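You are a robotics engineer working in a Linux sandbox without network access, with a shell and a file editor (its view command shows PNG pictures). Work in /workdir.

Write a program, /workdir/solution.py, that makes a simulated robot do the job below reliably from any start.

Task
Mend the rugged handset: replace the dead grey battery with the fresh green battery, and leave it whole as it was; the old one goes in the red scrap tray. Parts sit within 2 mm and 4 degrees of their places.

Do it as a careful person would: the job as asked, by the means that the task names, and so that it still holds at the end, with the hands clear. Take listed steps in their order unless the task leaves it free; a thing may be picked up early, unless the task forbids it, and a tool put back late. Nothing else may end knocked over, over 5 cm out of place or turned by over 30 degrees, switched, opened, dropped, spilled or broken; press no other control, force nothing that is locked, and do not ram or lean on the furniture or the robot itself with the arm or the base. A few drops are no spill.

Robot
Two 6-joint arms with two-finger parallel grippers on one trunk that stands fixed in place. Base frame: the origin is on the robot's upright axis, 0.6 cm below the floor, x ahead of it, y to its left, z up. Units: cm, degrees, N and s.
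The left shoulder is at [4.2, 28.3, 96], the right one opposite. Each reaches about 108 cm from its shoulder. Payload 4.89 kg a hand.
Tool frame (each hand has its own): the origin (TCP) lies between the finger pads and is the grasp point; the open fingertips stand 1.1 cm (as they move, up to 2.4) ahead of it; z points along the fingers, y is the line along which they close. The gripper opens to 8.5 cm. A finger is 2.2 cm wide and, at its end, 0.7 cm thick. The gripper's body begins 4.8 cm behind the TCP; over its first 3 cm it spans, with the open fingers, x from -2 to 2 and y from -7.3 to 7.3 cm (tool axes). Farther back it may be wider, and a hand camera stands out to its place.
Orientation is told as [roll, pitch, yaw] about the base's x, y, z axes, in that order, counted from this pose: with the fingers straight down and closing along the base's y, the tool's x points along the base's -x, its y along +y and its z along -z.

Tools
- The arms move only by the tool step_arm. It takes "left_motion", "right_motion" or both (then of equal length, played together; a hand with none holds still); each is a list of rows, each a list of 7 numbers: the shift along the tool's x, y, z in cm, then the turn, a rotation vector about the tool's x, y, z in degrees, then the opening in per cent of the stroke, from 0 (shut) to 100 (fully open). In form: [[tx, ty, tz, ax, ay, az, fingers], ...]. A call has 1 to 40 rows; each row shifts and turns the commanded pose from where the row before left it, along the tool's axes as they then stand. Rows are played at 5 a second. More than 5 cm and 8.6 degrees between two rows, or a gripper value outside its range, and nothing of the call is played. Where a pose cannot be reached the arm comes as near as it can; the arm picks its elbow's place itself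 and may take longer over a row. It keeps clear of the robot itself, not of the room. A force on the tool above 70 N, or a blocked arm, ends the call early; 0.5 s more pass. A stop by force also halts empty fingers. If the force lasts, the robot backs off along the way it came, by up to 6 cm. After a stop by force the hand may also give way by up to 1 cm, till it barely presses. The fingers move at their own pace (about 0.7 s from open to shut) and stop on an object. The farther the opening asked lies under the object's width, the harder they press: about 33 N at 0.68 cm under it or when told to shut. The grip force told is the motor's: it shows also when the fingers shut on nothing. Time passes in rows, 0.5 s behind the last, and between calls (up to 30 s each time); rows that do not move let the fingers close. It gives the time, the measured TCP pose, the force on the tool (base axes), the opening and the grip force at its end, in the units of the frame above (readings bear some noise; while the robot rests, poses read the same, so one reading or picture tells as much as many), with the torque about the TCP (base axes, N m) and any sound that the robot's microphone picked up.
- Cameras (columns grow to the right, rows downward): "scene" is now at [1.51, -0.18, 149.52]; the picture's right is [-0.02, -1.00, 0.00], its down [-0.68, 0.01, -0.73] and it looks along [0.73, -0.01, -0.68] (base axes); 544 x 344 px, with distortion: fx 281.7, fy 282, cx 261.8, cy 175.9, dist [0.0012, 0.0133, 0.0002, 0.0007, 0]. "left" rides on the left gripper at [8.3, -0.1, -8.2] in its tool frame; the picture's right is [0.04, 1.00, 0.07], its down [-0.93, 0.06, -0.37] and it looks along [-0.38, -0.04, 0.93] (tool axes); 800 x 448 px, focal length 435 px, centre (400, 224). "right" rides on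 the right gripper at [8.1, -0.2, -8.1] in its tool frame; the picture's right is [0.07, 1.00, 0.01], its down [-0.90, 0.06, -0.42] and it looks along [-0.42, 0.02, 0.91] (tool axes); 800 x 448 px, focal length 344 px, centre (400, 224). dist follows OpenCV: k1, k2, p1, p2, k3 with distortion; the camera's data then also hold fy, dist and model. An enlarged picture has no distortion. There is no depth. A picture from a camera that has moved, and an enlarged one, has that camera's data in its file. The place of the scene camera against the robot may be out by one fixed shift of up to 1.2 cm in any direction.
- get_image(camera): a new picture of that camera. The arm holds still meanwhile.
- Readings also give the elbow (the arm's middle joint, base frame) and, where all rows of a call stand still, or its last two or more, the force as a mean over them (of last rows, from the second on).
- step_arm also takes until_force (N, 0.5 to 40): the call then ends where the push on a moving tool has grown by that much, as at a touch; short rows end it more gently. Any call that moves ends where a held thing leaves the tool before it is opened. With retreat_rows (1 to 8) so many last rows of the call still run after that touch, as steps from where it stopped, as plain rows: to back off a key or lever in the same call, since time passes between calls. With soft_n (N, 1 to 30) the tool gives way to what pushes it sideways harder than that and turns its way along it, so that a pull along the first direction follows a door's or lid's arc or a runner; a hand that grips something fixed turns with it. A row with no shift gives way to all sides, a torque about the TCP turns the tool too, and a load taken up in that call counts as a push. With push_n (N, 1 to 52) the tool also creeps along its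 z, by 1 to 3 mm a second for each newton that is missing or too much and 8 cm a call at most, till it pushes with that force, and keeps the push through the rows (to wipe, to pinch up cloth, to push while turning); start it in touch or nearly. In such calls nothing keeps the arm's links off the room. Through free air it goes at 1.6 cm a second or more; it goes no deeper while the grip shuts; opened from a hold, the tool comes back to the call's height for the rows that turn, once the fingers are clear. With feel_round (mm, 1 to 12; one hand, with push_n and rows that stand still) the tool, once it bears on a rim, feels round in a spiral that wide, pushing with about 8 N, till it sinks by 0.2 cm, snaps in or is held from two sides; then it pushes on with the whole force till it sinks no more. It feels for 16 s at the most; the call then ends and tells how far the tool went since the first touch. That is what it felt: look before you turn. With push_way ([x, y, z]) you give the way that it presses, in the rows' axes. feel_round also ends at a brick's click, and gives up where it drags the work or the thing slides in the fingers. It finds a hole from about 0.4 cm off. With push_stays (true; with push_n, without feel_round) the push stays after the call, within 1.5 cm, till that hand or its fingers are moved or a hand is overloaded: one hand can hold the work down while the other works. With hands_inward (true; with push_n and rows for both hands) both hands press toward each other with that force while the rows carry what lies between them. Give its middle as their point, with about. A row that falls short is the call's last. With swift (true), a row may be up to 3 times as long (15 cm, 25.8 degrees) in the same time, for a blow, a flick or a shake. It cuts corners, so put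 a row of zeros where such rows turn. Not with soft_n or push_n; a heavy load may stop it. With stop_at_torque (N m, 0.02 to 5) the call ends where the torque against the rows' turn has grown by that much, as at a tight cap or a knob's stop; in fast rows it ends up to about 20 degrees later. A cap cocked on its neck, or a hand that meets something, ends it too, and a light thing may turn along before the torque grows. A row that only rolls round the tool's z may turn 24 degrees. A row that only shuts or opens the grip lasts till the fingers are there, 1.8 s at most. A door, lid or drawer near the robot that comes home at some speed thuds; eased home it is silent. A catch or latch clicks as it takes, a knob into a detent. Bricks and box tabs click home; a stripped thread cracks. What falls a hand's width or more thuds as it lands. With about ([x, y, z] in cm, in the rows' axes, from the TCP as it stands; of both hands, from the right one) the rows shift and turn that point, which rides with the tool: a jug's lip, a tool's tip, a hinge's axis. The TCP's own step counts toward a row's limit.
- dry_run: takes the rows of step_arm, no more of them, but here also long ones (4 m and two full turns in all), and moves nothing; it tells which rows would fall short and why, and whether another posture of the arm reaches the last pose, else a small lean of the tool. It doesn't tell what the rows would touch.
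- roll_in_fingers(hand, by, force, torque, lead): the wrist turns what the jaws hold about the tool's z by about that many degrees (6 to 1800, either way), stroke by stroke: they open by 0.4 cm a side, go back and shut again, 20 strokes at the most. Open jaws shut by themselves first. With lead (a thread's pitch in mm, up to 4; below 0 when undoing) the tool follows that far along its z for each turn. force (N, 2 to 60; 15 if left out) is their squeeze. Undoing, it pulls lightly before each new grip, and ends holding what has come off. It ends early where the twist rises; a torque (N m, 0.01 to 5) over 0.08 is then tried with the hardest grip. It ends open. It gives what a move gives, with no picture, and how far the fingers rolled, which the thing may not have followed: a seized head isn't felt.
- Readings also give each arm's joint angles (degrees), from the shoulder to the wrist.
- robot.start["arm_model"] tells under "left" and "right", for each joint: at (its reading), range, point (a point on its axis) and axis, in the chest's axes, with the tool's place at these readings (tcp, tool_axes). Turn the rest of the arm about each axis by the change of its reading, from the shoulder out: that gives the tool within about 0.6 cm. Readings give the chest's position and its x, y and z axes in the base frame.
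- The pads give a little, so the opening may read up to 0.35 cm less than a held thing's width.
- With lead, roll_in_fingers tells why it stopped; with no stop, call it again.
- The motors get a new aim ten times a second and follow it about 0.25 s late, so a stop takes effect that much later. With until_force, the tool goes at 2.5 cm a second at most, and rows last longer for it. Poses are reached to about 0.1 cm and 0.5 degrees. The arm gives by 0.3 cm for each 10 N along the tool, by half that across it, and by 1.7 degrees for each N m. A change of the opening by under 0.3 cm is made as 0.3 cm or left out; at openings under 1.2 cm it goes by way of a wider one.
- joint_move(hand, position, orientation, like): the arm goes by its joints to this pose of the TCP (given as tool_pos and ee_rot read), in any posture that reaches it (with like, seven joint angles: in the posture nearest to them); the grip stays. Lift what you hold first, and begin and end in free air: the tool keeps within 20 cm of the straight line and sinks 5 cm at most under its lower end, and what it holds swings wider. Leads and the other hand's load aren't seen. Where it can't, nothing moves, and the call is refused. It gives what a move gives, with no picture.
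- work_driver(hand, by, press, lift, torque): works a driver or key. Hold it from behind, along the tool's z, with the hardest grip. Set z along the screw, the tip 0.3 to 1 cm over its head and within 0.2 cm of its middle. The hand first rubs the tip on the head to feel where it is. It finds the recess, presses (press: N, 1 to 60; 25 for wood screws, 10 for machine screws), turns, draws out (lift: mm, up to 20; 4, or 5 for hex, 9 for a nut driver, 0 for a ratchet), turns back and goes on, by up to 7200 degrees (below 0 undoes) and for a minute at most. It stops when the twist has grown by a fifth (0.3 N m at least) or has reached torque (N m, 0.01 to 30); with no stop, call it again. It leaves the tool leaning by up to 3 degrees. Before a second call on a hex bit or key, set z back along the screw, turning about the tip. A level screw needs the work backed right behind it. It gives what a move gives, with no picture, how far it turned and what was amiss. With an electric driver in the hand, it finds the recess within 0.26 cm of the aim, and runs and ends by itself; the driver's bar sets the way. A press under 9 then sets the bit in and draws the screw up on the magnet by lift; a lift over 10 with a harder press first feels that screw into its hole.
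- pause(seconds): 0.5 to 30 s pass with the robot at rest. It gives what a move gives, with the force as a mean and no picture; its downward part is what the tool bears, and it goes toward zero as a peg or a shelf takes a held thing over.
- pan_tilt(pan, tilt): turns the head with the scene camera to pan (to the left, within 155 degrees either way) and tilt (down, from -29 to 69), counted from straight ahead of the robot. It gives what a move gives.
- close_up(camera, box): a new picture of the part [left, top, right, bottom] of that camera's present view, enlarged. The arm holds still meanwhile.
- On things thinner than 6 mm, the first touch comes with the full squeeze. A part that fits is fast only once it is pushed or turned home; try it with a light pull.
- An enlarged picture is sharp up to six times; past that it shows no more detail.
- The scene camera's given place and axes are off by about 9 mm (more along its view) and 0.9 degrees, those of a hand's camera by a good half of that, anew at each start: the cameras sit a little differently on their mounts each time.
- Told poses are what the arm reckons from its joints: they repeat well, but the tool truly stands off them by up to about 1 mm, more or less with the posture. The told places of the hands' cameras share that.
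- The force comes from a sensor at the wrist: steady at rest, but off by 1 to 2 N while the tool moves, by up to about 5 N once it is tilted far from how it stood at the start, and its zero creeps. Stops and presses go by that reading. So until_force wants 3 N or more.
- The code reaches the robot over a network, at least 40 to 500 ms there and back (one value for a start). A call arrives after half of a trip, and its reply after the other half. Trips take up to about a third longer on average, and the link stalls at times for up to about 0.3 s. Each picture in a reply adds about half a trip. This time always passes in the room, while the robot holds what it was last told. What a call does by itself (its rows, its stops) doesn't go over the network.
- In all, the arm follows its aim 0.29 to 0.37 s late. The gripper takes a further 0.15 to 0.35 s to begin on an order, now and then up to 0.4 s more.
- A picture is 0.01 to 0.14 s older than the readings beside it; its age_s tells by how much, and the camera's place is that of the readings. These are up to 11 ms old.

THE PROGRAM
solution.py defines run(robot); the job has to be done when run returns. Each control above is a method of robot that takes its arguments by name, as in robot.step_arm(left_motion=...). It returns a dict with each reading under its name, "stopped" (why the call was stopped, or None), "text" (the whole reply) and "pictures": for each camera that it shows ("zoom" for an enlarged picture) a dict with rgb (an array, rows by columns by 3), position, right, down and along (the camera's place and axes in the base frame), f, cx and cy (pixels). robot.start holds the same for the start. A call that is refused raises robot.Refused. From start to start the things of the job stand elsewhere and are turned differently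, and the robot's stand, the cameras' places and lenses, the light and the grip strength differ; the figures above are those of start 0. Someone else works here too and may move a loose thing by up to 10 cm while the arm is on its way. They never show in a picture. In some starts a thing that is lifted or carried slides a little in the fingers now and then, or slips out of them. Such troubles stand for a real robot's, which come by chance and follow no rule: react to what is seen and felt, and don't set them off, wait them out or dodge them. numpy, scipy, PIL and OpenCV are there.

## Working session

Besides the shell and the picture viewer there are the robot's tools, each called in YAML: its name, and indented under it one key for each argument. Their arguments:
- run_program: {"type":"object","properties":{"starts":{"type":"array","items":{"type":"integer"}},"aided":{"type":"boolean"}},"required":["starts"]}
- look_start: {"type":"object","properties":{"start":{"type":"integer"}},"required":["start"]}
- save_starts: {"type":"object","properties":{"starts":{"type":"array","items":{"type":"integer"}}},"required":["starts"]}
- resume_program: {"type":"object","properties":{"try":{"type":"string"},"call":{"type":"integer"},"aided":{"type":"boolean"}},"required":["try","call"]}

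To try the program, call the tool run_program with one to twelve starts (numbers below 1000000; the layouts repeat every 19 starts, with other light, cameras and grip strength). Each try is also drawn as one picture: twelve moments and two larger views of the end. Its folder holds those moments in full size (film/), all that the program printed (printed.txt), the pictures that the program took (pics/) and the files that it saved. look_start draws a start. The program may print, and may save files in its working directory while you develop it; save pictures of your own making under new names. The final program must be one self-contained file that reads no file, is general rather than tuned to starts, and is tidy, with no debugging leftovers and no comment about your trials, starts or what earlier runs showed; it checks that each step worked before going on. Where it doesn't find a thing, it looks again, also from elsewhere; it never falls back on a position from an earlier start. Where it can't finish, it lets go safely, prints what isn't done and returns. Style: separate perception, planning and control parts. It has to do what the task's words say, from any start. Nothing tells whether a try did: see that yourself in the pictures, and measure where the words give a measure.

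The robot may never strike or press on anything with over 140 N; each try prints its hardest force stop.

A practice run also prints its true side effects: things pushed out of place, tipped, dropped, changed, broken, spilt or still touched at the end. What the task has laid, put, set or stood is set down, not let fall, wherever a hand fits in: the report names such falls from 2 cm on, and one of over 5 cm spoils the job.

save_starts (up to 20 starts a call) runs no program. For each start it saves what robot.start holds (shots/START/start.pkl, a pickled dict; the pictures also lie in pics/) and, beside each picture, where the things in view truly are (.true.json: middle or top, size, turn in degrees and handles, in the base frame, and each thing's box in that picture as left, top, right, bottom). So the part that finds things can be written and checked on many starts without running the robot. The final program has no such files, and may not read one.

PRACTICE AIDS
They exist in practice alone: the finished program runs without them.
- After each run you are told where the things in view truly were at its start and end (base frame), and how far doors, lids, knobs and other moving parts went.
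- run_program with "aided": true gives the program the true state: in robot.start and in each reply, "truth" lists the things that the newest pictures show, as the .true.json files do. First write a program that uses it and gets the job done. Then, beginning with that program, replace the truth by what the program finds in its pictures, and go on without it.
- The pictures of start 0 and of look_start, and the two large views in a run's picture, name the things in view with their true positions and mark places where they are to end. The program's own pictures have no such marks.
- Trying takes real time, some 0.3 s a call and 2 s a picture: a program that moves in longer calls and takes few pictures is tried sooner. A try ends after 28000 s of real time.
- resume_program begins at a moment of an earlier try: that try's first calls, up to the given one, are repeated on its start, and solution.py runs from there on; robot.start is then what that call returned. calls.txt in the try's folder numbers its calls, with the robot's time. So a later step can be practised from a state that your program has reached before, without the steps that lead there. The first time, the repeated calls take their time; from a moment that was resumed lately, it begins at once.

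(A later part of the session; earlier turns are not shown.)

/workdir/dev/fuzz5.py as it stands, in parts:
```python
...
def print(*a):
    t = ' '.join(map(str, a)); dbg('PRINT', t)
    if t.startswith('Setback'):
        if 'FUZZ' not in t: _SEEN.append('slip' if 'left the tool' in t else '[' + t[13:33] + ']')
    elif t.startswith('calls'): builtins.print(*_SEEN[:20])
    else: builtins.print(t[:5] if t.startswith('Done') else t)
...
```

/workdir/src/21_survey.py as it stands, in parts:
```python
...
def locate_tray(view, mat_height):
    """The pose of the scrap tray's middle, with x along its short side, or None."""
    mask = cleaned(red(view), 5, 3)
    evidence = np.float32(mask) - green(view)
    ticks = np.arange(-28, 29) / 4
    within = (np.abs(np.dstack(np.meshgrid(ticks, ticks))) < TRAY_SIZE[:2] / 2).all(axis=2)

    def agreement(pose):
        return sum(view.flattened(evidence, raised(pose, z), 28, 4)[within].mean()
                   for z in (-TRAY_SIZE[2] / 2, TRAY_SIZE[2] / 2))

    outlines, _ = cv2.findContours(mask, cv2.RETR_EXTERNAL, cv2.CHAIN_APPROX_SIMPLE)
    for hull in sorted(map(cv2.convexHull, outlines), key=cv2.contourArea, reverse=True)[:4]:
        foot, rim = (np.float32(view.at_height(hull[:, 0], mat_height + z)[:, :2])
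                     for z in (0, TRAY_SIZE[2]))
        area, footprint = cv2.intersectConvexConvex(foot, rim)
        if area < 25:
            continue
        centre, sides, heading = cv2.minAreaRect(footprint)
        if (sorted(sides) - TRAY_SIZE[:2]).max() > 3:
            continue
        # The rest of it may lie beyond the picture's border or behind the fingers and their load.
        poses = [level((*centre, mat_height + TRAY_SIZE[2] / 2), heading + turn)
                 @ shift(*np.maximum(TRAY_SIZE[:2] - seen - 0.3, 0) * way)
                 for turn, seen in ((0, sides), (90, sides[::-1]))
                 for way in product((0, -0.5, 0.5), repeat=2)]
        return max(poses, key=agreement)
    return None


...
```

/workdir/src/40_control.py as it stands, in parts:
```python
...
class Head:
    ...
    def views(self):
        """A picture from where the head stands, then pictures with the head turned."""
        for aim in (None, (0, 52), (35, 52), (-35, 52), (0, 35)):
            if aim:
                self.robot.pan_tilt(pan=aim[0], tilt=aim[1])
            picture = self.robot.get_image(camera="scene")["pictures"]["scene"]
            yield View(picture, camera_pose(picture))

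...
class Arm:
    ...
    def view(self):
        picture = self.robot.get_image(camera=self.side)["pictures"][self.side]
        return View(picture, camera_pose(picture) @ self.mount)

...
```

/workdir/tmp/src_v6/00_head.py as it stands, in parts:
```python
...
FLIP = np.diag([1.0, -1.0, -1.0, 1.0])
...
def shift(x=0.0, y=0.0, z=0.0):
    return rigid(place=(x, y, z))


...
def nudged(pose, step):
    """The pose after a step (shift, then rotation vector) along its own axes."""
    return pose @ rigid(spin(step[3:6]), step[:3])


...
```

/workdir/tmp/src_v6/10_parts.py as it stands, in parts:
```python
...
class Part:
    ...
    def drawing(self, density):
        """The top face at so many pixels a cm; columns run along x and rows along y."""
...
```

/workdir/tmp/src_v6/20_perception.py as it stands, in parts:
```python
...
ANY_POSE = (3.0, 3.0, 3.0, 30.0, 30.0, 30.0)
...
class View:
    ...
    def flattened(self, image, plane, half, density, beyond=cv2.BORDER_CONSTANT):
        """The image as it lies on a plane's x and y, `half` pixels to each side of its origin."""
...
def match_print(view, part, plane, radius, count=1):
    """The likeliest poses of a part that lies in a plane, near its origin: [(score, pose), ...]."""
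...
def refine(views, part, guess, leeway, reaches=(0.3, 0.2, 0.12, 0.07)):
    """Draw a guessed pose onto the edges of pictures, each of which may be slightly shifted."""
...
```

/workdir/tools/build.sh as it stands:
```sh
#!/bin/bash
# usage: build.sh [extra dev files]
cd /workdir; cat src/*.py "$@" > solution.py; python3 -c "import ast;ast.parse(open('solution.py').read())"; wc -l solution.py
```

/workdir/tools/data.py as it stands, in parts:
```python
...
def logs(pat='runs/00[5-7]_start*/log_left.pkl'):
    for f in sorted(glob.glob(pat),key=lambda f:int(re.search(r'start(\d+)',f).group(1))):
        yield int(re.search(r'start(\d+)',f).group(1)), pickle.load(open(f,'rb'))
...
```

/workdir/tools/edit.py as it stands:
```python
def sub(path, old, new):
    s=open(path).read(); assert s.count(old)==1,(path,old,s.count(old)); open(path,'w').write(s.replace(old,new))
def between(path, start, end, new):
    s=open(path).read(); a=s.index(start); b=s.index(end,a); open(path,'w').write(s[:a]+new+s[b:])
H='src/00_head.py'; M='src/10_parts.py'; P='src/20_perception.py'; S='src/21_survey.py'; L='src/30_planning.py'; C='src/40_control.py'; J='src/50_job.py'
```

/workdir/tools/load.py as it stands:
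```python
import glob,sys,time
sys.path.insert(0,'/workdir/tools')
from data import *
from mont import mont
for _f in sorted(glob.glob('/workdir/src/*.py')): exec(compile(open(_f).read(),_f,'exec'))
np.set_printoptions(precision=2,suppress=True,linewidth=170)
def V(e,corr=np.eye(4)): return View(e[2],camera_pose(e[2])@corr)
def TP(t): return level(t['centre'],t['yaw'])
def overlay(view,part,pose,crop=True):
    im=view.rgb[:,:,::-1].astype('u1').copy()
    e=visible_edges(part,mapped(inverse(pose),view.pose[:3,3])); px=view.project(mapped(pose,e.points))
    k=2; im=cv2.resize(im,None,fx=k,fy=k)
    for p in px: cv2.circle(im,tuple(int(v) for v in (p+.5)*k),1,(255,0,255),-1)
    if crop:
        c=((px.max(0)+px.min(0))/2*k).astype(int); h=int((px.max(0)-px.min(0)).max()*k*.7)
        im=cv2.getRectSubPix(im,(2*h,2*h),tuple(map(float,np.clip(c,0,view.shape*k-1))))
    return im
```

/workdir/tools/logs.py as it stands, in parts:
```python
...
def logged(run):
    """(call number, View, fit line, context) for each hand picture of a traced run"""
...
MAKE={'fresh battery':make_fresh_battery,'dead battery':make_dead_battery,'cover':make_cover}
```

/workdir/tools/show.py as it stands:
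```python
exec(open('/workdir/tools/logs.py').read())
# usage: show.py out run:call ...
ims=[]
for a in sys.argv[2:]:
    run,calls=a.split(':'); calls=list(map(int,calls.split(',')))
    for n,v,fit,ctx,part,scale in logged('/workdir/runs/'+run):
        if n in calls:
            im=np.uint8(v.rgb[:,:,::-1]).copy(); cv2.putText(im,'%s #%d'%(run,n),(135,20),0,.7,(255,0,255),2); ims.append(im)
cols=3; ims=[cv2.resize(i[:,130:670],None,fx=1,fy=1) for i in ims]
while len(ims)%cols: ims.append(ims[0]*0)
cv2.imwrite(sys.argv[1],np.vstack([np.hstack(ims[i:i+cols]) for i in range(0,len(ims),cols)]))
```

run_program:
  starts: [76,82,83,84,85,86,87,88]
  aided: true

```text
start 76: the program ran to its end; ended at 620 s after 289 calls; force stops 0; side effects: none; picture: runs/038_start76/film.png
truly, at the start (base frame, cm): fresh green battery middle [71.6, 4.0, 75.0], turned 88.0 degrees; yellow battery cover middle [84.3, 9.4, 78.1], turned -76.0 degrees; cell tray top [86.3, -7.8, 75.0], turned -82.0 degrees; blue lead middle [68.1, 40.2, 74.8]
truly, at the end (base frame, cm): fresh green battery middle [84.1, 10.5, 78.0], turned -75.0 degrees; yellow battery cover middle [84.3, 9.4, 78.1], turned -76.0 degrees; dead grey battery middle [86.4, -8.0, 75.4], turned -172.0 degrees; cell tray top [86.3, -7.8, 75.0], turned -82.0 degrees
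Done:
d16 d47 f180 [fingers did not get down be] slip f0 f0 f5

start 82: the program ran to its end; ended at 550 s after 314 calls; force stops 0; side effects: none; picture: runs/038_start82/film.png
truly, at the start (base frame, cm): fresh green battery middle [67.9, 17.8, 73.6], turned 15.0 degrees; yellow battery cover middle [64.2, 1.5, 77.0], turned -84.0 degrees; cell tray top [66.1, -17.3, 73.5], turned -70.0 degrees; blue lead middle [55.9, 40.3, 73.5]; blue plug middle [64.2, 37.7, 73.8], turned -148.0 degrees; white lead middle [51.5, 45.2, 73.4]; red scrap tray middle [66.1, -17.3, 74.4], turned -70.0 degrees; blue plug middle [68.7, 40.5, 73.8], turned -101.0 degrees; white plug middle [63.1, 47.0, 73.6], turned -99.0 degrees; white plug middle [57.9, 53.4, 73.6], turned -57.0 degrees; leaflet middle [86.5, 9.1, 85.5], turned -75.0 degrees
truly, at the end (base frame, cm): fresh green battery middle [64.1, 2.8, 76.9], turned -84.0 degrees; yellow battery cover middle [64.2, 1.5, 77.0], turned -84.0 degrees; dead grey battery middle [66.1, -17.3, 74.0], turned 110.0 degrees; cell tray top [66.1, -17.3, 73.5], turned -70.0 degrees
Done:
d180 d149 f180 [fingers did not get down be] f0 f90

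start 83: the program ran to its end; ended at 520 s after 279 calls; force stops 0; side effects: none; picture: runs/038_start83/film.png
truly, at the start (base frame, cm): fresh green battery middle [36.0, -17.4, 75.2], turned 87.0 degrees; yellow battery cover middle [44.5, -7.2, 78.5], turned -89.0 degrees; cell tray top [40.8, -26.6, 75.1], turned -79.0 degrees; leaflet middle [68.5, -4.3, 87.5], turned -77.0 degrees; blue plug middle [54.3, 26.9, 75.4], turned -123.0 degrees; blue plug middle [54.5, 31.5, 75.4], turned -106.0 degrees; red scrap tray middle [40.8, -26.6, 76.0], turned -79.0 degrees; blue lead middle [42.5, 31.8, 74.9]
truly, at the end (base frame, cm): fresh green battery middle [44.6, -6.0, 78.4], turned -89.0 degrees; yellow battery cover middle [44.5, -7.2, 78.5], turned -88.0 degrees; dead grey battery middle [40.8, -26.8, 75.6], turned -79.0 degrees; cell tray top [40.8, -26.6, 75.1], turned -79.0 degrees
Done:
d27 d0 f28 f0 f25

start 84: the program ran to its end; ended at 615 s after 284 calls; force stops 0; side effects: none; picture: runs/038_start84/film.png
truly, at the start (base frame, cm): fresh green battery middle [33.1, 14.3, 75.3], turned -74.0 degrees; yellow battery cover middle [49.3, 7.4, 78.6], turned -80.0 degrees; cell tray top [49.9, -14.4, 75.2], turned -91.0 degrees; blue plug middle [54.1, 44.2, 75.5], turned -51.0 degrees; blue plug middle [46.6, 48.6, 75.5], turned -133.0 degrees; blue lead middle [40.4, 41.9, 75.0]; red scrap tray middle [49.9, -14.4, 76.1], turned -91.0 degrees; leaflet middle [71.0, 7.5, 87.2], turned -97.0 degrees; white plug middle [45.3, 57.6, 75.3], turned -85.0 degrees; white lead middle [34.6, 52.9, 75.0]; white plug middle [41.4, 59.5, 75.3], turned -62.0 degrees
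truly, at the end (base frame, cm): fresh green battery middle [49.2, 8.6, 78.4], turned -80.0 degrees; yellow battery cover middle [49.3, 7.4, 78.6], turned -80.0 degrees; dead grey battery middle [49.9, -14.5, 75.7], turned -91.0 degrees; cell tray top [49.9, -14.4, 75.2], turned -91.0 degrees
Done:
d0 d24 f26 f167 f15

start 85: the program ran to its end; ended at 400 s after 220 calls; force stops 0; side effects: none; picture: runs/038_start85/film.png
truly, at the start (base frame, cm): fresh green battery middle [46.0, 15.9, 75.4], turned 161.0 degrees; yellow battery cover middle [56.2, -10.3, 78.7], turned -97.0 degrees; cell tray top [53.6, -29.3, 75.3], turned -78.0 degrees; blue lead middle [54.5, 23.5, 75.2]; red scrap tray middle [53.6, -29.3, 76.2], turned -78.0 degrees; blue plug middle [66.7, 24.5, 75.6], turned -97.0 degrees; blue plug middle [66.1, 26.0, 75.6], turned -98.0 degrees; white lead middle [61.9, 34.1, 75.2]; white plug middle [72.5, 34.7, 75.5], turned -64.0 degrees; leaflet middle [76.8, -7.9, 88.1], turned -90.0 degrees; white plug middle [70.7, 40.7, 75.5], turned -30.0 degrees
truly, at the end (base frame, cm): fresh green battery middle [56.3, -9.2, 78.6], turned -97.0 degrees; yellow battery cover middle [56.2, -10.3, 78.7], turned -97.0 degrees; dead grey battery middle [56.2, -28.9, 75.8], turned -146.0 degrees; cell tray top [53.6, -29.3, 75.3], turned -78.0 degrees
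Done:
d180 f29 f14 f25

start 86: the program ran to its end; ended at 566 s after 269 calls; force stops 0; side effects: none; picture: runs/038_start86/film.png
truly, at the start (base frame, cm): fresh green battery middle [53.5, 26.1, 74.4], turned -59.0 degrees; yellow battery cover middle [58.3, -4.3, 77.6], turned -86.0 degrees; cell tray top [58.5, -25.3, 74.3], turned -71.0 degrees; red scrap tray middle [58.5, -25.3, 75.2], turned -71.0 degrees; blue plug middle [59.8, 28.2, 74.6], turned -116.0 degrees; leaflet middle [79.4, 3.1, 88.3], turned -84.0 degrees; blue lead middle [48.8, 33.6, 74.2]; blue plug middle [61.7, 36.6, 74.6], turned -86.0 degrees; white plug middle [61.6, 38.8, 74.5], turned -100.0 degrees; white lead middle [49.6, 40.1, 74.2]
truly, at the end (base frame, cm): fresh green battery middle [58.2, -3.1, 77.5], turned -86.0 degrees; yellow battery cover middle [58.3, -4.3, 77.6], turned -86.0 degrees; dead grey battery middle [58.5, -25.3, 74.8], turned -72.0 degrees; cell tray top [58.5, -25.3, 74.3], turned -71.0 degrees
Done:
d0 d33 d0 f36 f22 slip f23

start 87: the program ran to its end; ended at 615 s after 344 calls; force stops 0; side effects: none; picture: runs/038_start87/film.png
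truly, at the start (base frame, cm): fresh green battery middle [76.3, 6.2, 75.4], turned 94.0 degrees; yellow battery cover middle [62.2, 6.0, 78.9], turned -131.0 degrees; cell tray top [49.6, -6.2, 75.3], turned -137.0 degrees; red scrap tray middle [49.6, -6.2, 76.2], turned -137.0 degrees; leaflet middle [88.1, -8.4, 89.0], turned -129.0 degrees; blue lead middle [77.2, 37.4, 75.1]; blue plug middle [85.4, 28.4, 75.6], turned -95.0 degrees; blue plug middle [87.5, 35.0, 75.6], turned 178.0 degrees; white lead middle [90.6, 43.9, 75.1]
truly, at the end (base frame, cm): fresh green battery middle [63.1, 7.0, 78.8], turned -131.0 degrees; yellow battery cover middle [62.2, 6.0, 78.9], turned -131.0 degrees; dead grey battery middle [50.5, -5.8, 75.8], turned -133.0 degrees; cell tray top [50.5, -5.9, 75.3], turned -133.0 degrees
Done:
d26 [fingers did not get down be] [fingers did not get down be] [fingers did not get down be] d180 f42 [fresh battery is not where ] f29 [fingers did not close on th] f36 f21

start 88: the program ran to its end; ended at 416 s after 241 calls; force stops 0; side effects: none; picture: runs/038_start88/film.png
truly, at the start (base frame, cm): fresh green battery middle [51.1, 16.2, 74.8], turned -17.0 degrees; yellow battery cover middle [65.2, 3.4, 78.1], turned -75.0 degrees; cell tray top [66.4, -17.8, 74.7], turned -81.0 degrees; red scrap tray middle [66.4, -17.8, 75.6], turned -81.0 degrees; blue plug middle [58.9, 34.8, 75.0], turned -30.0 degrees; blue lead middle [49.6, 33.6, 74.5]; blue plug middle [60.9, 41.9, 75.0], turned -88.0 degrees; white lead middle [49.9, 47.8, 74.5]; white plug middle [61.8, 50.8, 74.8], turned -31.0 degrees; white plug middle [55.6, 55.2, 74.8], turned -86.0 degrees; leaflet middle [86.9,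 16.0, 87.2], turned -84.0 degrees
truly, at the end (base frame, cm): fresh green battery middle [64.9, 4.5, 78.0], turned -75.0 degrees; yellow battery cover middle [65.2, 3.4, 78.1], turned -75.0 degrees; dead grey battery middle [66.4, -17.9, 75.2], turned -81.0 degrees; cell tray top [66.4, -17.8, 74.7], turned -81.0 degrees
Done:
d49 d9 f29 f13 f24
```

```bash
cd /workdir && rm -rf tmp/src_v7 && cp -r src tmp/src_v7 && sed -n 75,400p src/20_perception.py; grep -B2 "t144\.\|t34.6>\|t34.4> support 0.84" runs/037_start77/debug.txt | grep get_image; grep -B60 "is not where" runs/038_start87/debug.txt | grep -E "get_image|fit <" | tail -12
```

```text
def match_print(view, part, plane, radius, count=1):
    """The likeliest poses of a part that lies in a plane, near its origin: [(score, pose), ...]."""
    if not shows_print(view, plane):
        return []
    density = 5.0 if part.length < 9 else 4.0
    drawing, face = part.drawing(density), plane @ shift(z=part.height / 2)
    wanted = tint(drawing.mean(axis=(0, 1)))
    blur = max(0.3, 0.4 * view.density(face[:3, 3]) / density)
    image = cv2.GaussianBlur(view.rgb, (0, 0), blur)
    rows, columns = (side // 2 for side in drawing.shape[:2])
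    half = int(radius * density) + columns + 2
    found = []
    for heading in np.arange(0, 360, 125 / columns):
        turn = level((0, 0, 0), heading)
        flat = view.flattened(image, face @ turn, half, density)
        colour = cv2.blur(flat, (2 * columns - 5, 2 * rows - 5))[rows:-rows, columns:-columns]
        score = cv2.matchTemplate(flat, drawing, cv2.TM_CCOEFF_NORMED)
        score -= np.maximum(np.abs(tint(colour) - wanted).sum(axis=2) - 0.2, 0)
        score[colour.sum(axis=2) < 20] = 0
        for _ in range(count):
            _, best, _, corner = cv2.minMaxLoc(score)
            offset = (np.add(corner, (columns, rows)) - half) / density
            found.append((best, plane @ turn @ shift(*offset)))
            cv2.circle(score, corner, rows, 0, -1)
    return strongest(found, count, 2.0, 30)


def evidence(view, part, slack):
    """Maps that say where a part may be: eight of the edges of its colour within `slack` pixels,
    one for each direction, and a ninth of the colour itself."""
    rgb = cv2.GaussianBlur(view.rgb, (0, 0), 1.0)
    light, wanted = rgb.max(axis=2), tint(part.colour)
    alike = np.clip(2 - np.abs(tint(rgb) - wanted).sum(axis=2) / (0.1 + np.ptp(wanted) / 2), 0, 1)
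    alike = np.float32(alike * np.clip(5 * light / np.median(light) - 3, 0, 1))
    across, down = (cv2.Sobel(np.log(rgb + 12), -1, *way) for way in ((1, 0), (0, 1)))
    slopes = np.float32([np.linalg.norm(np.cos(angle) * down - np.sin(angle) * across, axis=2)
                         for angle in np.arange(8) * np.pi / 8])
    edges = np.tanh(2 * np.maximum(slopes - 2.2 * np.roll(slopes, 4, axis=0) - 0.08, 0))
    edges *= cv2.dilate(alike, np.ones((5, 5)))
    spot = cv2.getStructuringElement(cv2.MORPH_ELLIPSE, (int(2 * slack) | 1,) * 2)
    edges = np.array([cv2.GaussianBlur(cv2.dilate(e, spot), (0, 0), slack / 2) for e in edges])
    return np.array([*(edges - edges.mean(axis=0) / 2), 0.7 * alike])


def silhouettes(view, part, places, attitudes):
    """For a part at each place and attitude: pixels on its visible edges and inside it, and the
    map of evidence that each of them belongs to."""
    points, tangents, *faces = part.wireframe()
    places = places.reshape(-1, 1, 3)
    eyes = ((view.pose[:3, 3] - places) @ attitudes)[:, 0]
    visible = (eyes @ faces[0].T > 0) | (eyes @ faces[1].T > 0)
    outline = np.nonzero(visible)[1].reshape(len(attitudes), -1)
    inside = np.array(list(product((-0.35, 0, 0.35), (-0.3, 0.3), (0,)))) * part.size
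    pixels, ahead, inner = (
        view.project(places + local @ attitudes.transpose(0, 2, 1))
        for local in (points[outline], (points + 0.01 * tangents)[outline], inside))
    directions = np.round(np.angle((ahead - pixels) @ (1, 1j)) * 8 / np.pi).astype(int) % 8
    return np.hstack([pixels, inner]), np.hstack([directions, np.full(inner.shape[:2], 8)])


def polished(views, maps, part, pose):
    """The score and pose at which ever smaller jiggles of a pose find the most evidence."""
    dice = np.random.default_rng(0)
    for spread in 0.7 ** np.arange(7):
        jiggles = np.r_[np.zeros((1, 6)), dice.normal(0, spread, (200, 6))]
        places = pose[:3, 3] + jiggles[:, :3] * (0.2, 0.2, 0.5)
        attitudes = pose[:3, :3] @ Rotation.from_rotvec(0.15 * jiggles[:, 3:]).as_matrix()
        scores = 0
        for view, layers in zip(views, maps):
            pixels, layer = silhouettes(view, part, places, attitudes)
            columns, rows = np.clip(np.round(pixels), 0, view.shape - 1).astype(int).T
            scores += layers[layer.T, rows, columns].mean(axis=0)
        pose = rigid(attitudes[scores.argmax()], places[scores.argmax()])
    return scores.max(), pose


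def match_shape(views, part, place, possible):
    """The likeliest poses of a part's bare shape round a place on the mat, in any attitude."""
    tilts = np.degrees(np.arccos(np.linspace(1, 0, 90)))
    every = np.array([spin(spin(UP * 137.5 * k) @ (tilt, 0, 0)) @ spin(UP * turn)
                      for (k, tilt), turn in product(enumerate(tilts), range(0, 180, 10))])
    density = 24 / part.length
    tile, border = round(3 * density), 22
    maps = [evidence(view, part, 0.8 * view.density(place) / density) for view in views]
    found = []
    for x, y, height in product((-9, -3, 3, 9), (-9, -3, 3, 9), (0.7, 1.8, 2.9, 4.0)):
        middle, scores = place + (x, y, height), 0
        attitudes = every[np.abs(every[:, 2]) @ part.size / 2 < height + 0.7]
        for view, layers in zip(views, maps):
            flat = [100 * view.flattened(m, level(middle), tile + border, density) for m in layers]
            windows = sliding_window_view(np.int8(flat), (2 * tile + 1,) * 2, axis=(1, 2))
            pixels, layer = silhouettes(view, part, middle, attitudes)
            cells = np.round((view.at_height(pixels, middle[2]) - middle) * density) + border
            columns, rows, _ = np.clip(cells, 0, 2 * border).astype(int).T
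            scores += windows[layer.T, rows, columns].sum(axis=0, dtype=np.int16)
        for k in np.argsort(-scores.max(axis=(1, 2)))[:20]:
            _, best, _, cell = cv2.minMaxLoc(scores[k])
            offset = np.subtract(cell, tile) / density
            found.append((best, shift(*offset) @ rigid(attitudes[k], middle)))
    maps = [evidence(view, part, 0.5 * view.density(place) / density) for view in views]
    rough = strongest(found, 30, 1.0, 18, possible)
    return strongest([polished(views, maps, part, pose) for _, pose in rough], 10, 0.4, 8)


def strongest(matches, count, length, angle, possible=lambda pose: True):
    """The best of the possible matches that differ by more than a length or an angle."""
    kept = []
    for score, pose in sorted(matches, key=lambda match: -match[0]):
        if len(kept) == count:
            break
        if not any(near(pose, other, length, angle) for _, other in kept) and possible(pose):
            kept.append((score, pose))
    return kept


def visible_edges(part, eye):
    """The edges to look for from a point of the part's own frame. Of a side that is seen at a
    graze only one border counts: the outer one, or that of the plain underside."""
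    rim, sights = part.rim, unit(eye - part.rim.points)
    facing = np.einsum("ij,ij->i", sights, rim.outward)
    broadside = np.abs(np.einsum("ij,ij->i", sights, rim.tangents)) < 0.95
    upper = (facing > 0.6) | ((facing <= 0) & (eye[2] > 0))
    lower = (facing > 0) | (eye[2] <= 0)
    edges = [part.print] if unit(eye)[2] > 0.4 else []
    for chosen, side in ((upper & broadside, 1), (lower & broadside, -1)):
        border = rim._replace(points=(rim.points - 0.06 * UP) * (1, 1, side))
        edges.append(Edges(*(field[chosen] for field in border)))
    if abs(unit(eye)[2]) < 0.6:
        unhidden = part.corners.outward @ unit(eye) > -0.5
        edges.append(Edges(*(field[unhidden] for field in part.corners)))
    return Edges(*map(np.concatenate, zip(*edges)))


def find_edges(view, part, pose, reach):
    """Search the picture across each edge of the part, up to `reach` to either side."""
    edges = visible_edges(part, mapped(inverse(pose), view.pose[:3, 3]))
    density = view.density(pose[:3, 3])
    span = max(reach * density, 2.0)
    shown = view.shows(view.project(mapped(pose, edges.points)), span + 2)
    if shown.sum() < 20:
        return None
    edges = Edges(*(field[shown] for field in edges))
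    pixels, ahead, outside = (view.project(mapped(pose, edges.points + 0.01 * way))
                              for way in (0, edges.tangents, edges.outward))
    along = unit(ahead - pixels)
    normals = along[:, ::-1] * (1, -1)
    normals *= np.where(np.einsum("ij,ij->i", normals, outside - pixels) < 0, -1, 1)[:, None]

    steps = np.arange(-np.ceil(span) - 3, np.ceil(span) + 3.1, 0.5)
    lanes = np.linspace(-1, 1, 3) * max(1.0, 0.03 * density)
    grid = pixels[:, None] + normals[:, None] * steps[:, None]
    profile = np.mean([cv2.remap(view.rgb, np.float32(grid + along[:, None] * lane), None,
                                 cv2.INTER_LINEAR, borderMode=cv2.BORDER_REPLICATE)
                       for lane in lanes], axis=0)
    slope = 2 * gaussian_filter1d(profile, 1.8, axis=1, order=1, mode="nearest")
    response = np.where(edges.contrast.any(axis=1)[:, None],
                        np.einsum("ijk,ik->ij", slope, edges.contrast),
                        np.linalg.norm(slope, axis=2))
    floor = 1.2 + 0.012 * np.linalg.norm(profile, axis=2)
    peaks = (response >= np.roll(response, 1, 1)) & (response > np.roll(response, -1, 1))
    peaks &= (response > floor) & (np.abs(steps) <= span)
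    merit = np.where(peaks, np.sqrt(np.abs(response)) * np.exp(-0.7 * (steps / span) ** 2), 0)
    best = np.clip(merit.argmax(axis=1), 1, len(steps) - 2)
    low, top, high = (response[np.arange(len(best)), best + d] for d in (-1, 0, 1))
    offsets = steps[best] + 0.25 * np.clip((high - low) / (2 * top - low - high + 1e-6), -1, 1)
    lengthwise = np.abs(edges.tangents[:, 0]) > 0.7
    return Sighted(edges.points, pixels + normals * offsets[:, None], normals / density,
                   edges.weight * peaks.any(axis=1), lengthwise)


def misfit(view, sighted, pose, growth=1.0):
    """How far the part's edges lie from those found in the picture."""
    pixels = view.project(mapped(pose, sighted.points * growth))
    return np.einsum("ij,ij->i", pixels - sighted.pixels, sighted.normals)


def solve(errors, start, weight, spread, leeway):
    """Robust Gauss-Newton steps on `errors`, with a pull toward zero set by `leeway`."""
    state = np.array(start, float)
    for _ in range(4):
        error = errors(state)
        slopes = np.column_stack([(errors(state + step) - error) / 1e-4
                                  for step in np.eye(len(state)) * 1e-4])
        trust = weight / (1 + (error / spread) ** 2) / 0.1 ** 2
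        pull = 1 / np.square(leeway)
        state -= np.linalg.solve(slopes.T * trust @ slopes + np.diag(pull),
                                 slopes.T * trust @ error + pull * state)
    return state


def looks_like(view, part, pose):
    """Whether the picture has the part's colour there and, for its underside, no print."""
    face = pose @ shift(z=part.height * (shows_print(view, pose) - 0.5))
    patch = view.flattened(view.rgb, face, 10, 28 / part.width, cv2.BORDER_REPLICATE)
    shade = np.log(patch.sum(axis=2) + 30)
    plain = np.abs(shade - cv2.blur(shade, (9, 9))).mean() < 0.06
    return (part.greenness[0] < tint(patch.mean(axis=(0, 1)))[1] < part.greenness[1]
            and (plain or shows_print(view, pose)))


def support(view, part, pose, sighted, errors):
    """The share of the part's edges that lie on one in the picture. Lengthwise and crosswise
    edges count apart, so that a mere stripe earns little."""
    close = (np.abs(errors) < max(0.03, 0.7 / view.density(pose[:3, 3]))) & (sighted.weight > 0)
    shares = [close[kind].sum() / max(kind.sum(), 1)
              for kind in (sighted.lengthwise, ~sighted.lengthwise)]
    in_view = view.shows(view.project(mapped(pose, part.rim.points))).mean()
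    return min(close.mean(), min(shares) + 0.3) * min(3 * in_view, 1) * looks_like(view, part, pose)


def refine(views, part, guess, leeway, reaches=(0.3, 0.2, 0.12, 0.07)):
    """Draw a guessed pose onto the edges of pictures, each of which may be slightly shifted."""
    def seen_by(k, state):
        return shift(*views[k].pose[:3, :2] @ state[6 + 2 * k:8 + 2 * k]) @ nudged(guess, state)

    def errors(state):
        return [misfit(views[k], sighted, seen_by(k, state)) for k, sighted in sightings.items()]

    state = np.zeros(6 + 2 * len(views))
    for reach in reaches:
        found = (find_edges(view, part, seen_by(k, state), reach) for k, view in enumerate(views))
        sightings = {k: sighted for k, sighted in enumerate(found) if sighted}
        if not sightings:
            return Fit(guess, 0.0)
        weight = np.concatenate([sighted.weight for sighted in sightings.values()])
        state = solve(lambda trial: np.concatenate(errors(trial)), state, weight, reach / 4,
                      (*leeway, *[0.03] * 2 * len(views)))
    pose = nudged(guess, state)
    return Fit(pose, np.mean([support(views[k], part, pose, sighted, error)
                              for (k, sighted), error in zip(sightings.items(), errors(state))]))


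def best_fit(fits):
    """The best of a series of fits; its pose is None if none is to be believed."""
    best = Fit(None, LIKELY)
    for fit in fits:
        if fit.support > best.support + 0.02:
            best = fit
        if best.support > CERTAIN:
            break
    return best


def settled(views, part, fit):
    """The fit's pose, or that of the part lying flat where the pictures bear this out as well."""
    if fit.pose is None:
        return None
    flat = laid_flat(fit.pose)
    if abs(fit.pose[2, 2]) > 0.97:
        rival = refine(views, part, flat, LEVEL_POSE)
        if rival.support > fit.support - 0.04:
            return rival.pose
    return flat if near(fit.pose, flat, 1, 3) else fit.pose


def locate(view, part, planes, radius):
    """The pose of a part that lies about in one of the planes, near its origin, or None."""
    def guesses():
        yield from planes
        matches = [match for plane in planes for match in match_print(view, part, plane, radius, 2)]
        yield from (pose for _, pose in strongest(matches, 5, 0.1, 1))

    fit = best_fit(refine([view], part, guess, ANY_POSE) for guess in guesses())
    return settled([view], part, fit)


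def relocate(view, part, expected):
    """The pose of a part that may have been moved a little, or be partly hidden; or None."""
    pose = locate(view, part, [expected, expected @ FLIP], 10)
    if pose is None:
        fit = refine([view], part, expected, ANY_POSE)
        if fit.support > PLAUSIBLE and near(fit.pose, expected, 0.6, 6):
            return settled([view], part, fit)
    return pose


def locate_fallen(views, part, place, possible):
    """The pose of a part that lies anyhow round a place on the mat, or None."""
    def guesses():
        for view in views:
            plane = level(place + UP * part.height / 2)
            yield from (pose for _, pose in match_print(view, part, plane, 20))
        for _, pose in match_shape(views, part, place, possible):
            for face, turn in product((np.eye(4), FLIP), (0, 180)):
                yield pose @ face @ level((0, 0, 0), turn)

    reaches = (0.55, 0.4, 0.3, 0.2, 0.12, 0.07)
    fits = (refine(views, part, guess, ANY_POSE, reaches) for guess in guesses())
    return settled(views, part, best_fit(fit for fit in fits if possible(fit.pose)))


def locate_held(view, part, guess):
    """The pose of a part that may have slid or swung between the pads."""
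    slips = sorted(product((0, -0.35, 0.35, -0.8, 0.8), (0, -0.4, -0.8, 0.4), (0, -8, 8, -18, 18)),
                   key=lambda slip: 1.5 * abs(slip[0]) + abs(slip[1]) + abs(slip[2]) / 12)
    return best_fit(refine([view], part, nudged(guess, (x, 0, z, 0, pitch, 0)), HELD_POSE)
                    for x, z, pitch in slips[:40]).pose


def calibrate(views, part, poses):
    """From one hand's views of a level part, each with the pose that it shows there:
    the correction of the camera's mount, the part's true pose, and its size against the model."""
    pairs = [(view, find_edges(view, part, pose, 0.07)) for view, pose in zip(views, poses)]
    guess = level(poses[-1][:3, 3], heading_of(poses[-1]))

    def errors(state):
        undo, pose = inverse(nudged(np.eye(4), state[:6])), nudged(guess, state[6:12])
        return np.concatenate([misfit(view, sighted, view.pose @ undo @ inverse(view.pose) @ pose,
                                      1 + state[12]) for view, sighted in pairs])

    leeway = (0.2, 0.2, 0.2, 0.2, 0.2, 0.2, *LEVEL_POSE, 0.1)
    weight = np.concatenate([sighted.weight for _, sighted in pairs])
    state = np.zeros(13)
    for spread in (5.0, 0.3, 0.05):
        state = solve(errors, state, weight, spread, leeway)
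    return nudged(np.eye(4), state[:6]), nudged(guess, state[6:12]), 1 + state[12]


   #128 get_image right
   #130 get_image right
   #132 get_image right
   #138 get_image right
   #156 get_image left
  fit <[57.51  7.37 77.77] h169.7 t43.9> support 0.73 of 4
   #158 get_image left
  fit <[57.74  7.2  77.53] h169.9 t137.9> support 0.88 of 2
   #160 get_image left
  fit <[57.52  7.38 77.77] h169.6 t43.8> support 0.75 of 4
   #162 get_image left
  fit <[57.75  7.24 77.53] h169.8 t138.1> support 0.89 of 2
   #164 get_image left
  fit <[57.51  7.38 77.72] h169.2 t42.4> support 0.75 of 4
   #166 get_image left
  fit <[57.73  7.21 77.52] h169.8 t137.3> support 0.86 of 2
```

```bash
cd /workdir && sed -i 's/    evidence = np.float32(mask) - green(view)/    redness = np.float32(mask) - green(view)/; s/view.flattened(evidence, raised/view.flattened(redness, raised/' src/21_survey.py && python3 tools/show.py tmp/flip.png 037_start77:128,130,132 038_start87:156,158,160; grep -B90 "is not where" runs/038_start87/debug.txt | grep -E "TRUE fresh|choose_grasp" | tail -5; grep  "TRUE fresh" runs/038_start87/debug.txt | head -8
```

```text
  < choose_grasp Grasp(<[-1.34 -0.    1.26] h0.0 t52.0> w4.21 1) cpu 0.0
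  < choose_grasp Grasp(<[0.   0.   1.82] h0.0 t180.0> w4.21 4) cpu 0.0
  < choose_grasp Grasp(<[-1.34 -0.    1.26] h0.0 t52.0> w4.21 1) cpu 0.0
  < choose_grasp Grasp(<[0.   0.   1.82] h0.0 t180.0> w4.21 4) cpu 0.0
  < choose_grasp Grasp(<[-0.37 -0.    2.51] h0.0 t52.0> w4.21 1) cpu 0.0
          TRUE fresh green battery [76.3, 6.2, 75.4] 94.0 0
          TRUE fresh green battery [76.4, 6.2, 75.4] 95.0 0
          TRUE fresh green battery [59.7, 5.7, 81.5] -146.0 0
          TRUE fresh green battery [57.5, 7.3, 77.7] 168.0 42
          TRUE fresh green battery [57.5, 7.4, 77.7] 168.0 41
          TRUE fresh green battery [43.3, 5.0, 77.7] 139.0 1
          TRUE fresh green battery [43.1, 5.2, 77.0] 139.0 1
          TRUE fresh green battery [43.1, 5.2, 76.3] 139.0 2
```

View /workdir/tmp/flip.png

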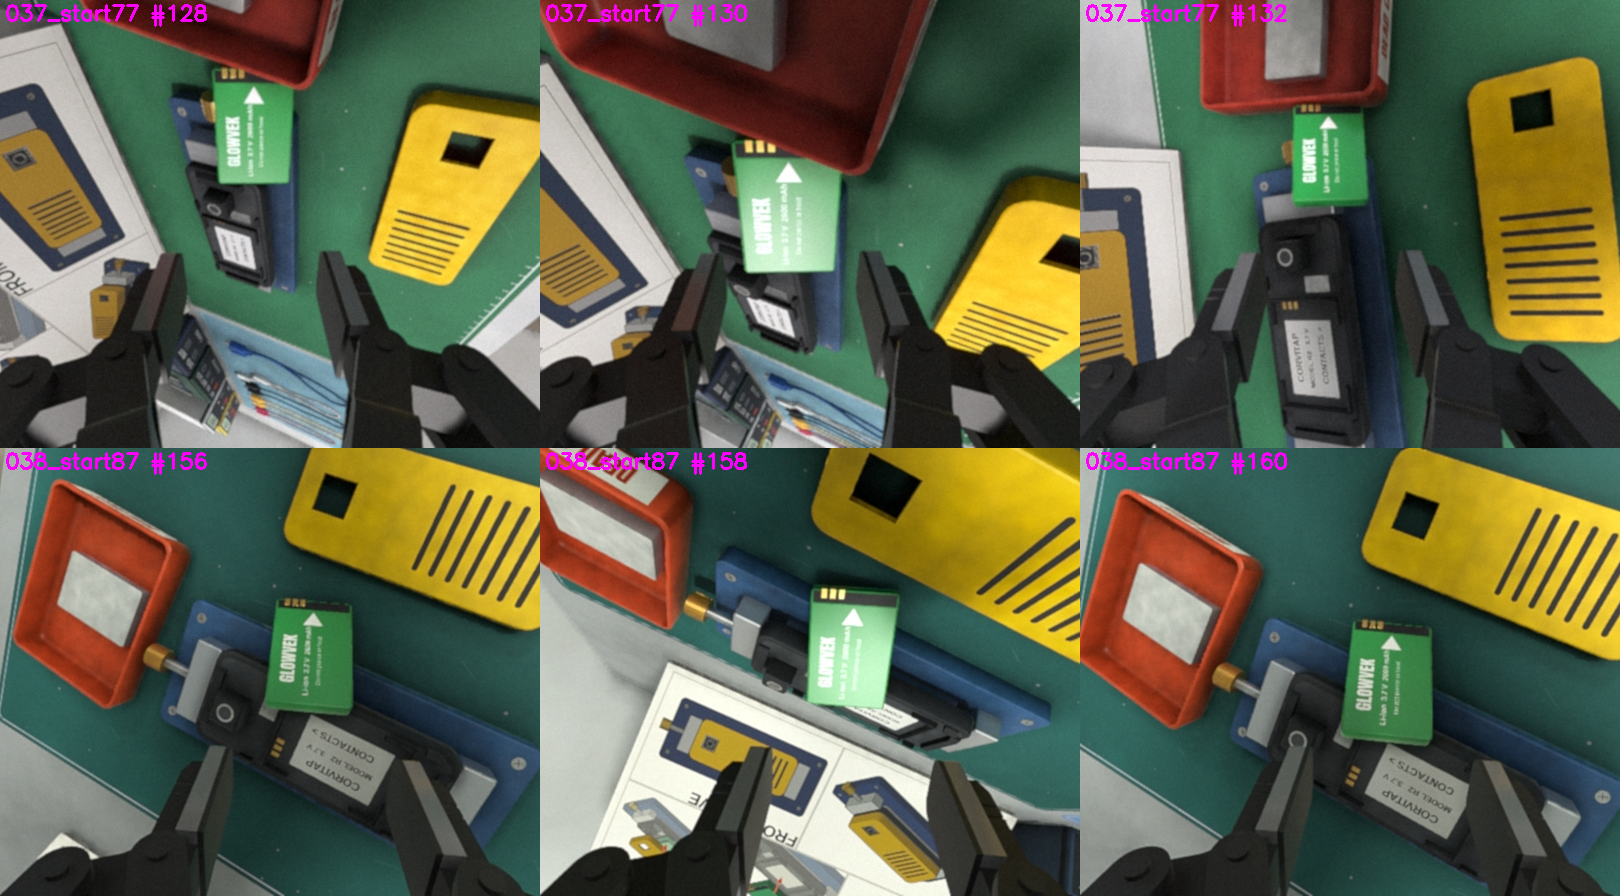

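```bash
cd /workdir && cat > tools/t33.py <<'E'
exec(open('/workdir/tools/logs.py').read())
import collections
res=collections.defaultdict(list)
def measures(view,part,pose):
    """pose shows the underside"""
    face = pose @ shift(z=-part.height/2); density=28/part.width
    patch = view.flattened(view.rgb, face, 10, density, cv2.BORDER_REPLICATE)
    shade = np.log(patch.sum(axis=2) + 30)
    d=part.drawing(density); r,c=np.array(d.shape[:2])//2; d=d[r-11:r+12,c-11:c+12]
    soft=cv2.GaussianBlur(patch,(0,0),0.8)
    return np.abs(shade - cv2.blur(shade, (9, 9))).mean(), max(cv2.matchTemplate(d,cv2.flip(soft,k),cv2.TM_CCOEFF_NORMED).max() for k in (0,1))
for run in sorted(glob.glob('/workdir/runs/0[23]*')):
    if not os.path.exists(run+'/views.pkl'): continue
    cnt=collections.Counter()
    for n,v,fit,ctx,part,scale in logged(run):
        if not fit or ctx!='confirm': continue
        P=MAKE[part](scale)
        if fit[1]>176: res[part,'under'].append(measures(v,P,fit[0]@FLIP))
        elif fit[1]<3 and cnt[part]<4: cnt[part]+=1; res[part,'print'].append(measures(v,P,fit[0]@FLIP))
        elif (run[-11:],n) in (('037_start77',130),('038_start87',158)):
            f=max((refine([v],P,nudged(fit[0],(0,0,0,r,s*(180-fit[1]),0))@FLIP,ANY_POSE) for s in(1,-1) for r in (-15,-8,0,8,15)),key=lambda f:f.support)
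            print(run,n,f.support,measures(v,P,f.pose), refine([v],P,f.pose@FLIP,ANY_POSE).support)
np.set_printoptions(precision=3)
for k in sorted(res): print(k,len(res[k]),np.percentile(res[k],[0,2,50,98,100],axis=0).T)
E
python3 tools/t33.py
```

```text
/workdir/runs/037_start77 130 0.6610169491525424 (np.float32(0.054915983), np.float32(0.8208305)) 0.5775862068965517
/workdir/runs/038_start87 158 0.8813559322033898 (np.float32(0.049410246), np.float32(0.7166912)) 0.7725321888412017
('cover', 'print') 486 [[0.152 0.157 0.172 0.186 0.206]
 [0.235 0.252 0.551 0.955 0.97 ]]
('cover', 'under') 158 [[ 0.021  0.024  0.031  0.054  0.057]
 [-0.075 -0.061 -0.003  0.444  0.604]]
('dead battery', 'print') 366 [[0.108 0.124 0.175 0.246 0.273]
 [0.437 0.468 0.665 0.869 0.882]]
('dead battery', 'under') 26 [[ 0.015  0.015  0.018  0.03   0.034]
 [-0.025 -0.009  0.171  0.315  0.344]]
('fresh battery', 'print') 436 [[0.062 0.095 0.173 0.21  0.222]
 [0.615 0.693 0.917 0.96  0.965]]
('fresh battery', 'under') 21 [[0.014 0.014 0.018 0.033 0.039]
 [0.024 0.027 0.203 0.634 0.687]]
```

```bash
cd /workdir && python3 - <<'E'
s=open('tools/t33.py').read()
a=s.index("    d=part.drawing(density)"); b=s.index("for run in")
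s=s[:a]+'''    t=time.process_time(); m=match_print(view,part,pose@FLIP,0.5)
    return np.abs(shade - cv2.blur(shade, (9, 9))).mean(), m[0][0], time.process_time()-t
'''+s[b:]
open('tools/t33.py','w').write(s)
E
python3 tools/t33.py
```

```text
/workdir/runs/037_start77 130 0.6610169491525424 (np.float32(0.054915983), 0.7159457802772522, 0.023455778999988297) 0.5775862068965517
/workdir/runs/038_start87 158 0.8813559322033898 (np.float32(0.049410246), 0.7256959080696106, 0.028514431000019158) 0.7725321888412017
('cover', 'print') 486 [[0.152 0.157 0.172 0.186 0.206]
 [0.261 0.358 0.688 0.923 0.957]
 [0.056 0.06  0.069 0.079 0.087]]
('cover', 'under') 158 [[0.021 0.024 0.031 0.054 0.057]
 [0.2   0.22  0.301 0.371 0.384]
 [0.06  0.061 0.068 0.079 0.081]]
('dead battery', 'print') 366 [[0.108 0.124 0.175 0.246 0.273]
 [0.481 0.641 0.763 0.902 0.913]
 [0.021 0.022 0.026 0.029 0.03 ]]
('dead battery', 'under') 26 [[0.015 0.015 0.018 0.03  0.034]
 [0.355 0.401 0.516 0.608 0.629]
 [0.022 0.022 0.025 0.03  0.03 ]]
('fresh battery', 'print') 436 [[0.062 0.095 0.173 0.21  0.222]
 [0.637 0.684 0.906 0.966 0.974]
 [0.021 0.022 0.026 0.029 0.03 ]]
('fresh battery', 'under') 21 [[0.014 0.014 0.018 0.033 0.039]
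 [0.444 0.462 0.537 0.594 0.595]
 [0.022 0.022 0.026 0.029 0.029]]
```

```bash
cd /workdir && python3 - <<'E'
s=open('tools/t33.py').read()
a=s.index("    t=time.process_time()"); b=s.index("for run in")
s=s[:a]+'''    def con(x): return np.abs(x - cv2.blur(x, (9, 9))).mean()
    soft=cv2.GaussianBlur(patch,(0,0),0.7)
    return con(shade), con(np.log(patch.min(axis=2)+30)), con(np.log(soft.min(axis=2)+30)), con(np.log(soft.sum(axis=2)+30)), con(np.log(soft[...,0]+60)), con(np.log(patch[...,0]+60))
'''+s[b:]
open('tools/t33.py','w').write(s)
E
python3 tools/t33.py
```

```text
/workdir/runs/037_start77 130 0.6610169491525424 (np.float32(0.054915983), np.float32(0.06320893), np.float32(0.044696882), np.float32(0.038240567), np.float32(0.039243773), np.float32(0.055672366)) 0.5775862068965517
/workdir/runs/038_start87 158 0.8813559322033898 (np.float32(0.049410246), np.float32(0.06342731), np.float32(0.045079894), np.float32(0.034622215), np.float32(0.039724007), np.float32(0.05609205)) 0.7725321888412017
('cover', 'print') 486 [[0.152 0.157 0.172 0.186 0.206]
 [0.038 0.05  0.086 0.149 0.198]
 [0.021 0.024 0.046 0.091 0.116]
 [0.058 0.059 0.071 0.08  0.086]
 [0.052 0.054 0.066 0.075 0.078]
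 [0.114 0.122 0.151 0.17  0.175]]
('cover', 'under') 158 [[0.021 0.024 0.031 0.054 0.057]
 [0.014 0.015 0.025 0.089 0.095]
 [0.009 0.009 0.013 0.072 0.078]
 [0.017 0.02  0.024 0.046 0.048]
 [0.001 0.004 0.02  0.035 0.037]
 [0.003 0.006 0.025 0.041 0.044]]
('dead battery', 'print') 366 [[0.108 0.124 0.175 0.246 0.273]
 [0.112 0.123 0.179 0.241 0.275]
 [0.068 0.074 0.101 0.125 0.135]
 [0.067 0.071 0.094 0.12  0.132]
 [0.041 0.045 0.057 0.075 0.082]
 [0.065 0.073 0.098 0.143 0.151]]
('dead battery', 'under') 26 [[0.015 0.015 0.018 0.03  0.034]
 [0.013 0.013 0.015 0.026 0.03 ]
 [0.01  0.01  0.012 0.021 0.026]
 [0.011 0.012 0.014 0.024 0.03 ]
 [0.008 0.009 0.01  0.018 0.022]
 [0.011 0.011 0.013 0.022 0.026]]
('fresh battery', 'print') 436 [[0.062 0.095 0.173 0.21  0.222]
 [0.073 0.107 0.205 0.26  0.279]
 [0.048 0.068 0.139 0.174 0.193]
 [0.043 0.062 0.112 0.132 0.137]
 [0.043 0.06  0.108 0.139 0.151]
 [0.065 0.093 0.163 0.209 0.225]]
('fresh battery', 'under') 21 [[0.014 0.014 0.018 0.033 0.039]
 [0.01  0.01  0.016 0.029 0.033]
 [0.006 0.006 0.009 0.018 0.023]
 [0.01  0.01  0.012 0.025 0.032]
 [0.004 0.004 0.006 0.013 0.016]
 [0.007 0.007 0.011 0.02  0.023]]
```

```bash
cd /workdir && python3 - <<'E'
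exec(open('tools/edit.py').read())
sub(P, '''    shade = np.log(patch.sum(axis=2) + 30)
    plain = np.abs(shade - cv2.blur(shade, (9, 9))).mean() < 0.06
''', '''    reds = np.log(patch[..., 0] + 60)
    plain = np.abs(reds - cv2.blur(reds, (9, 9))).mean() < 0.048
''')
E
awk 'length>100' src/*.py; tools/build.sh dev/trace.py
```

```text
1733 solution.py
```

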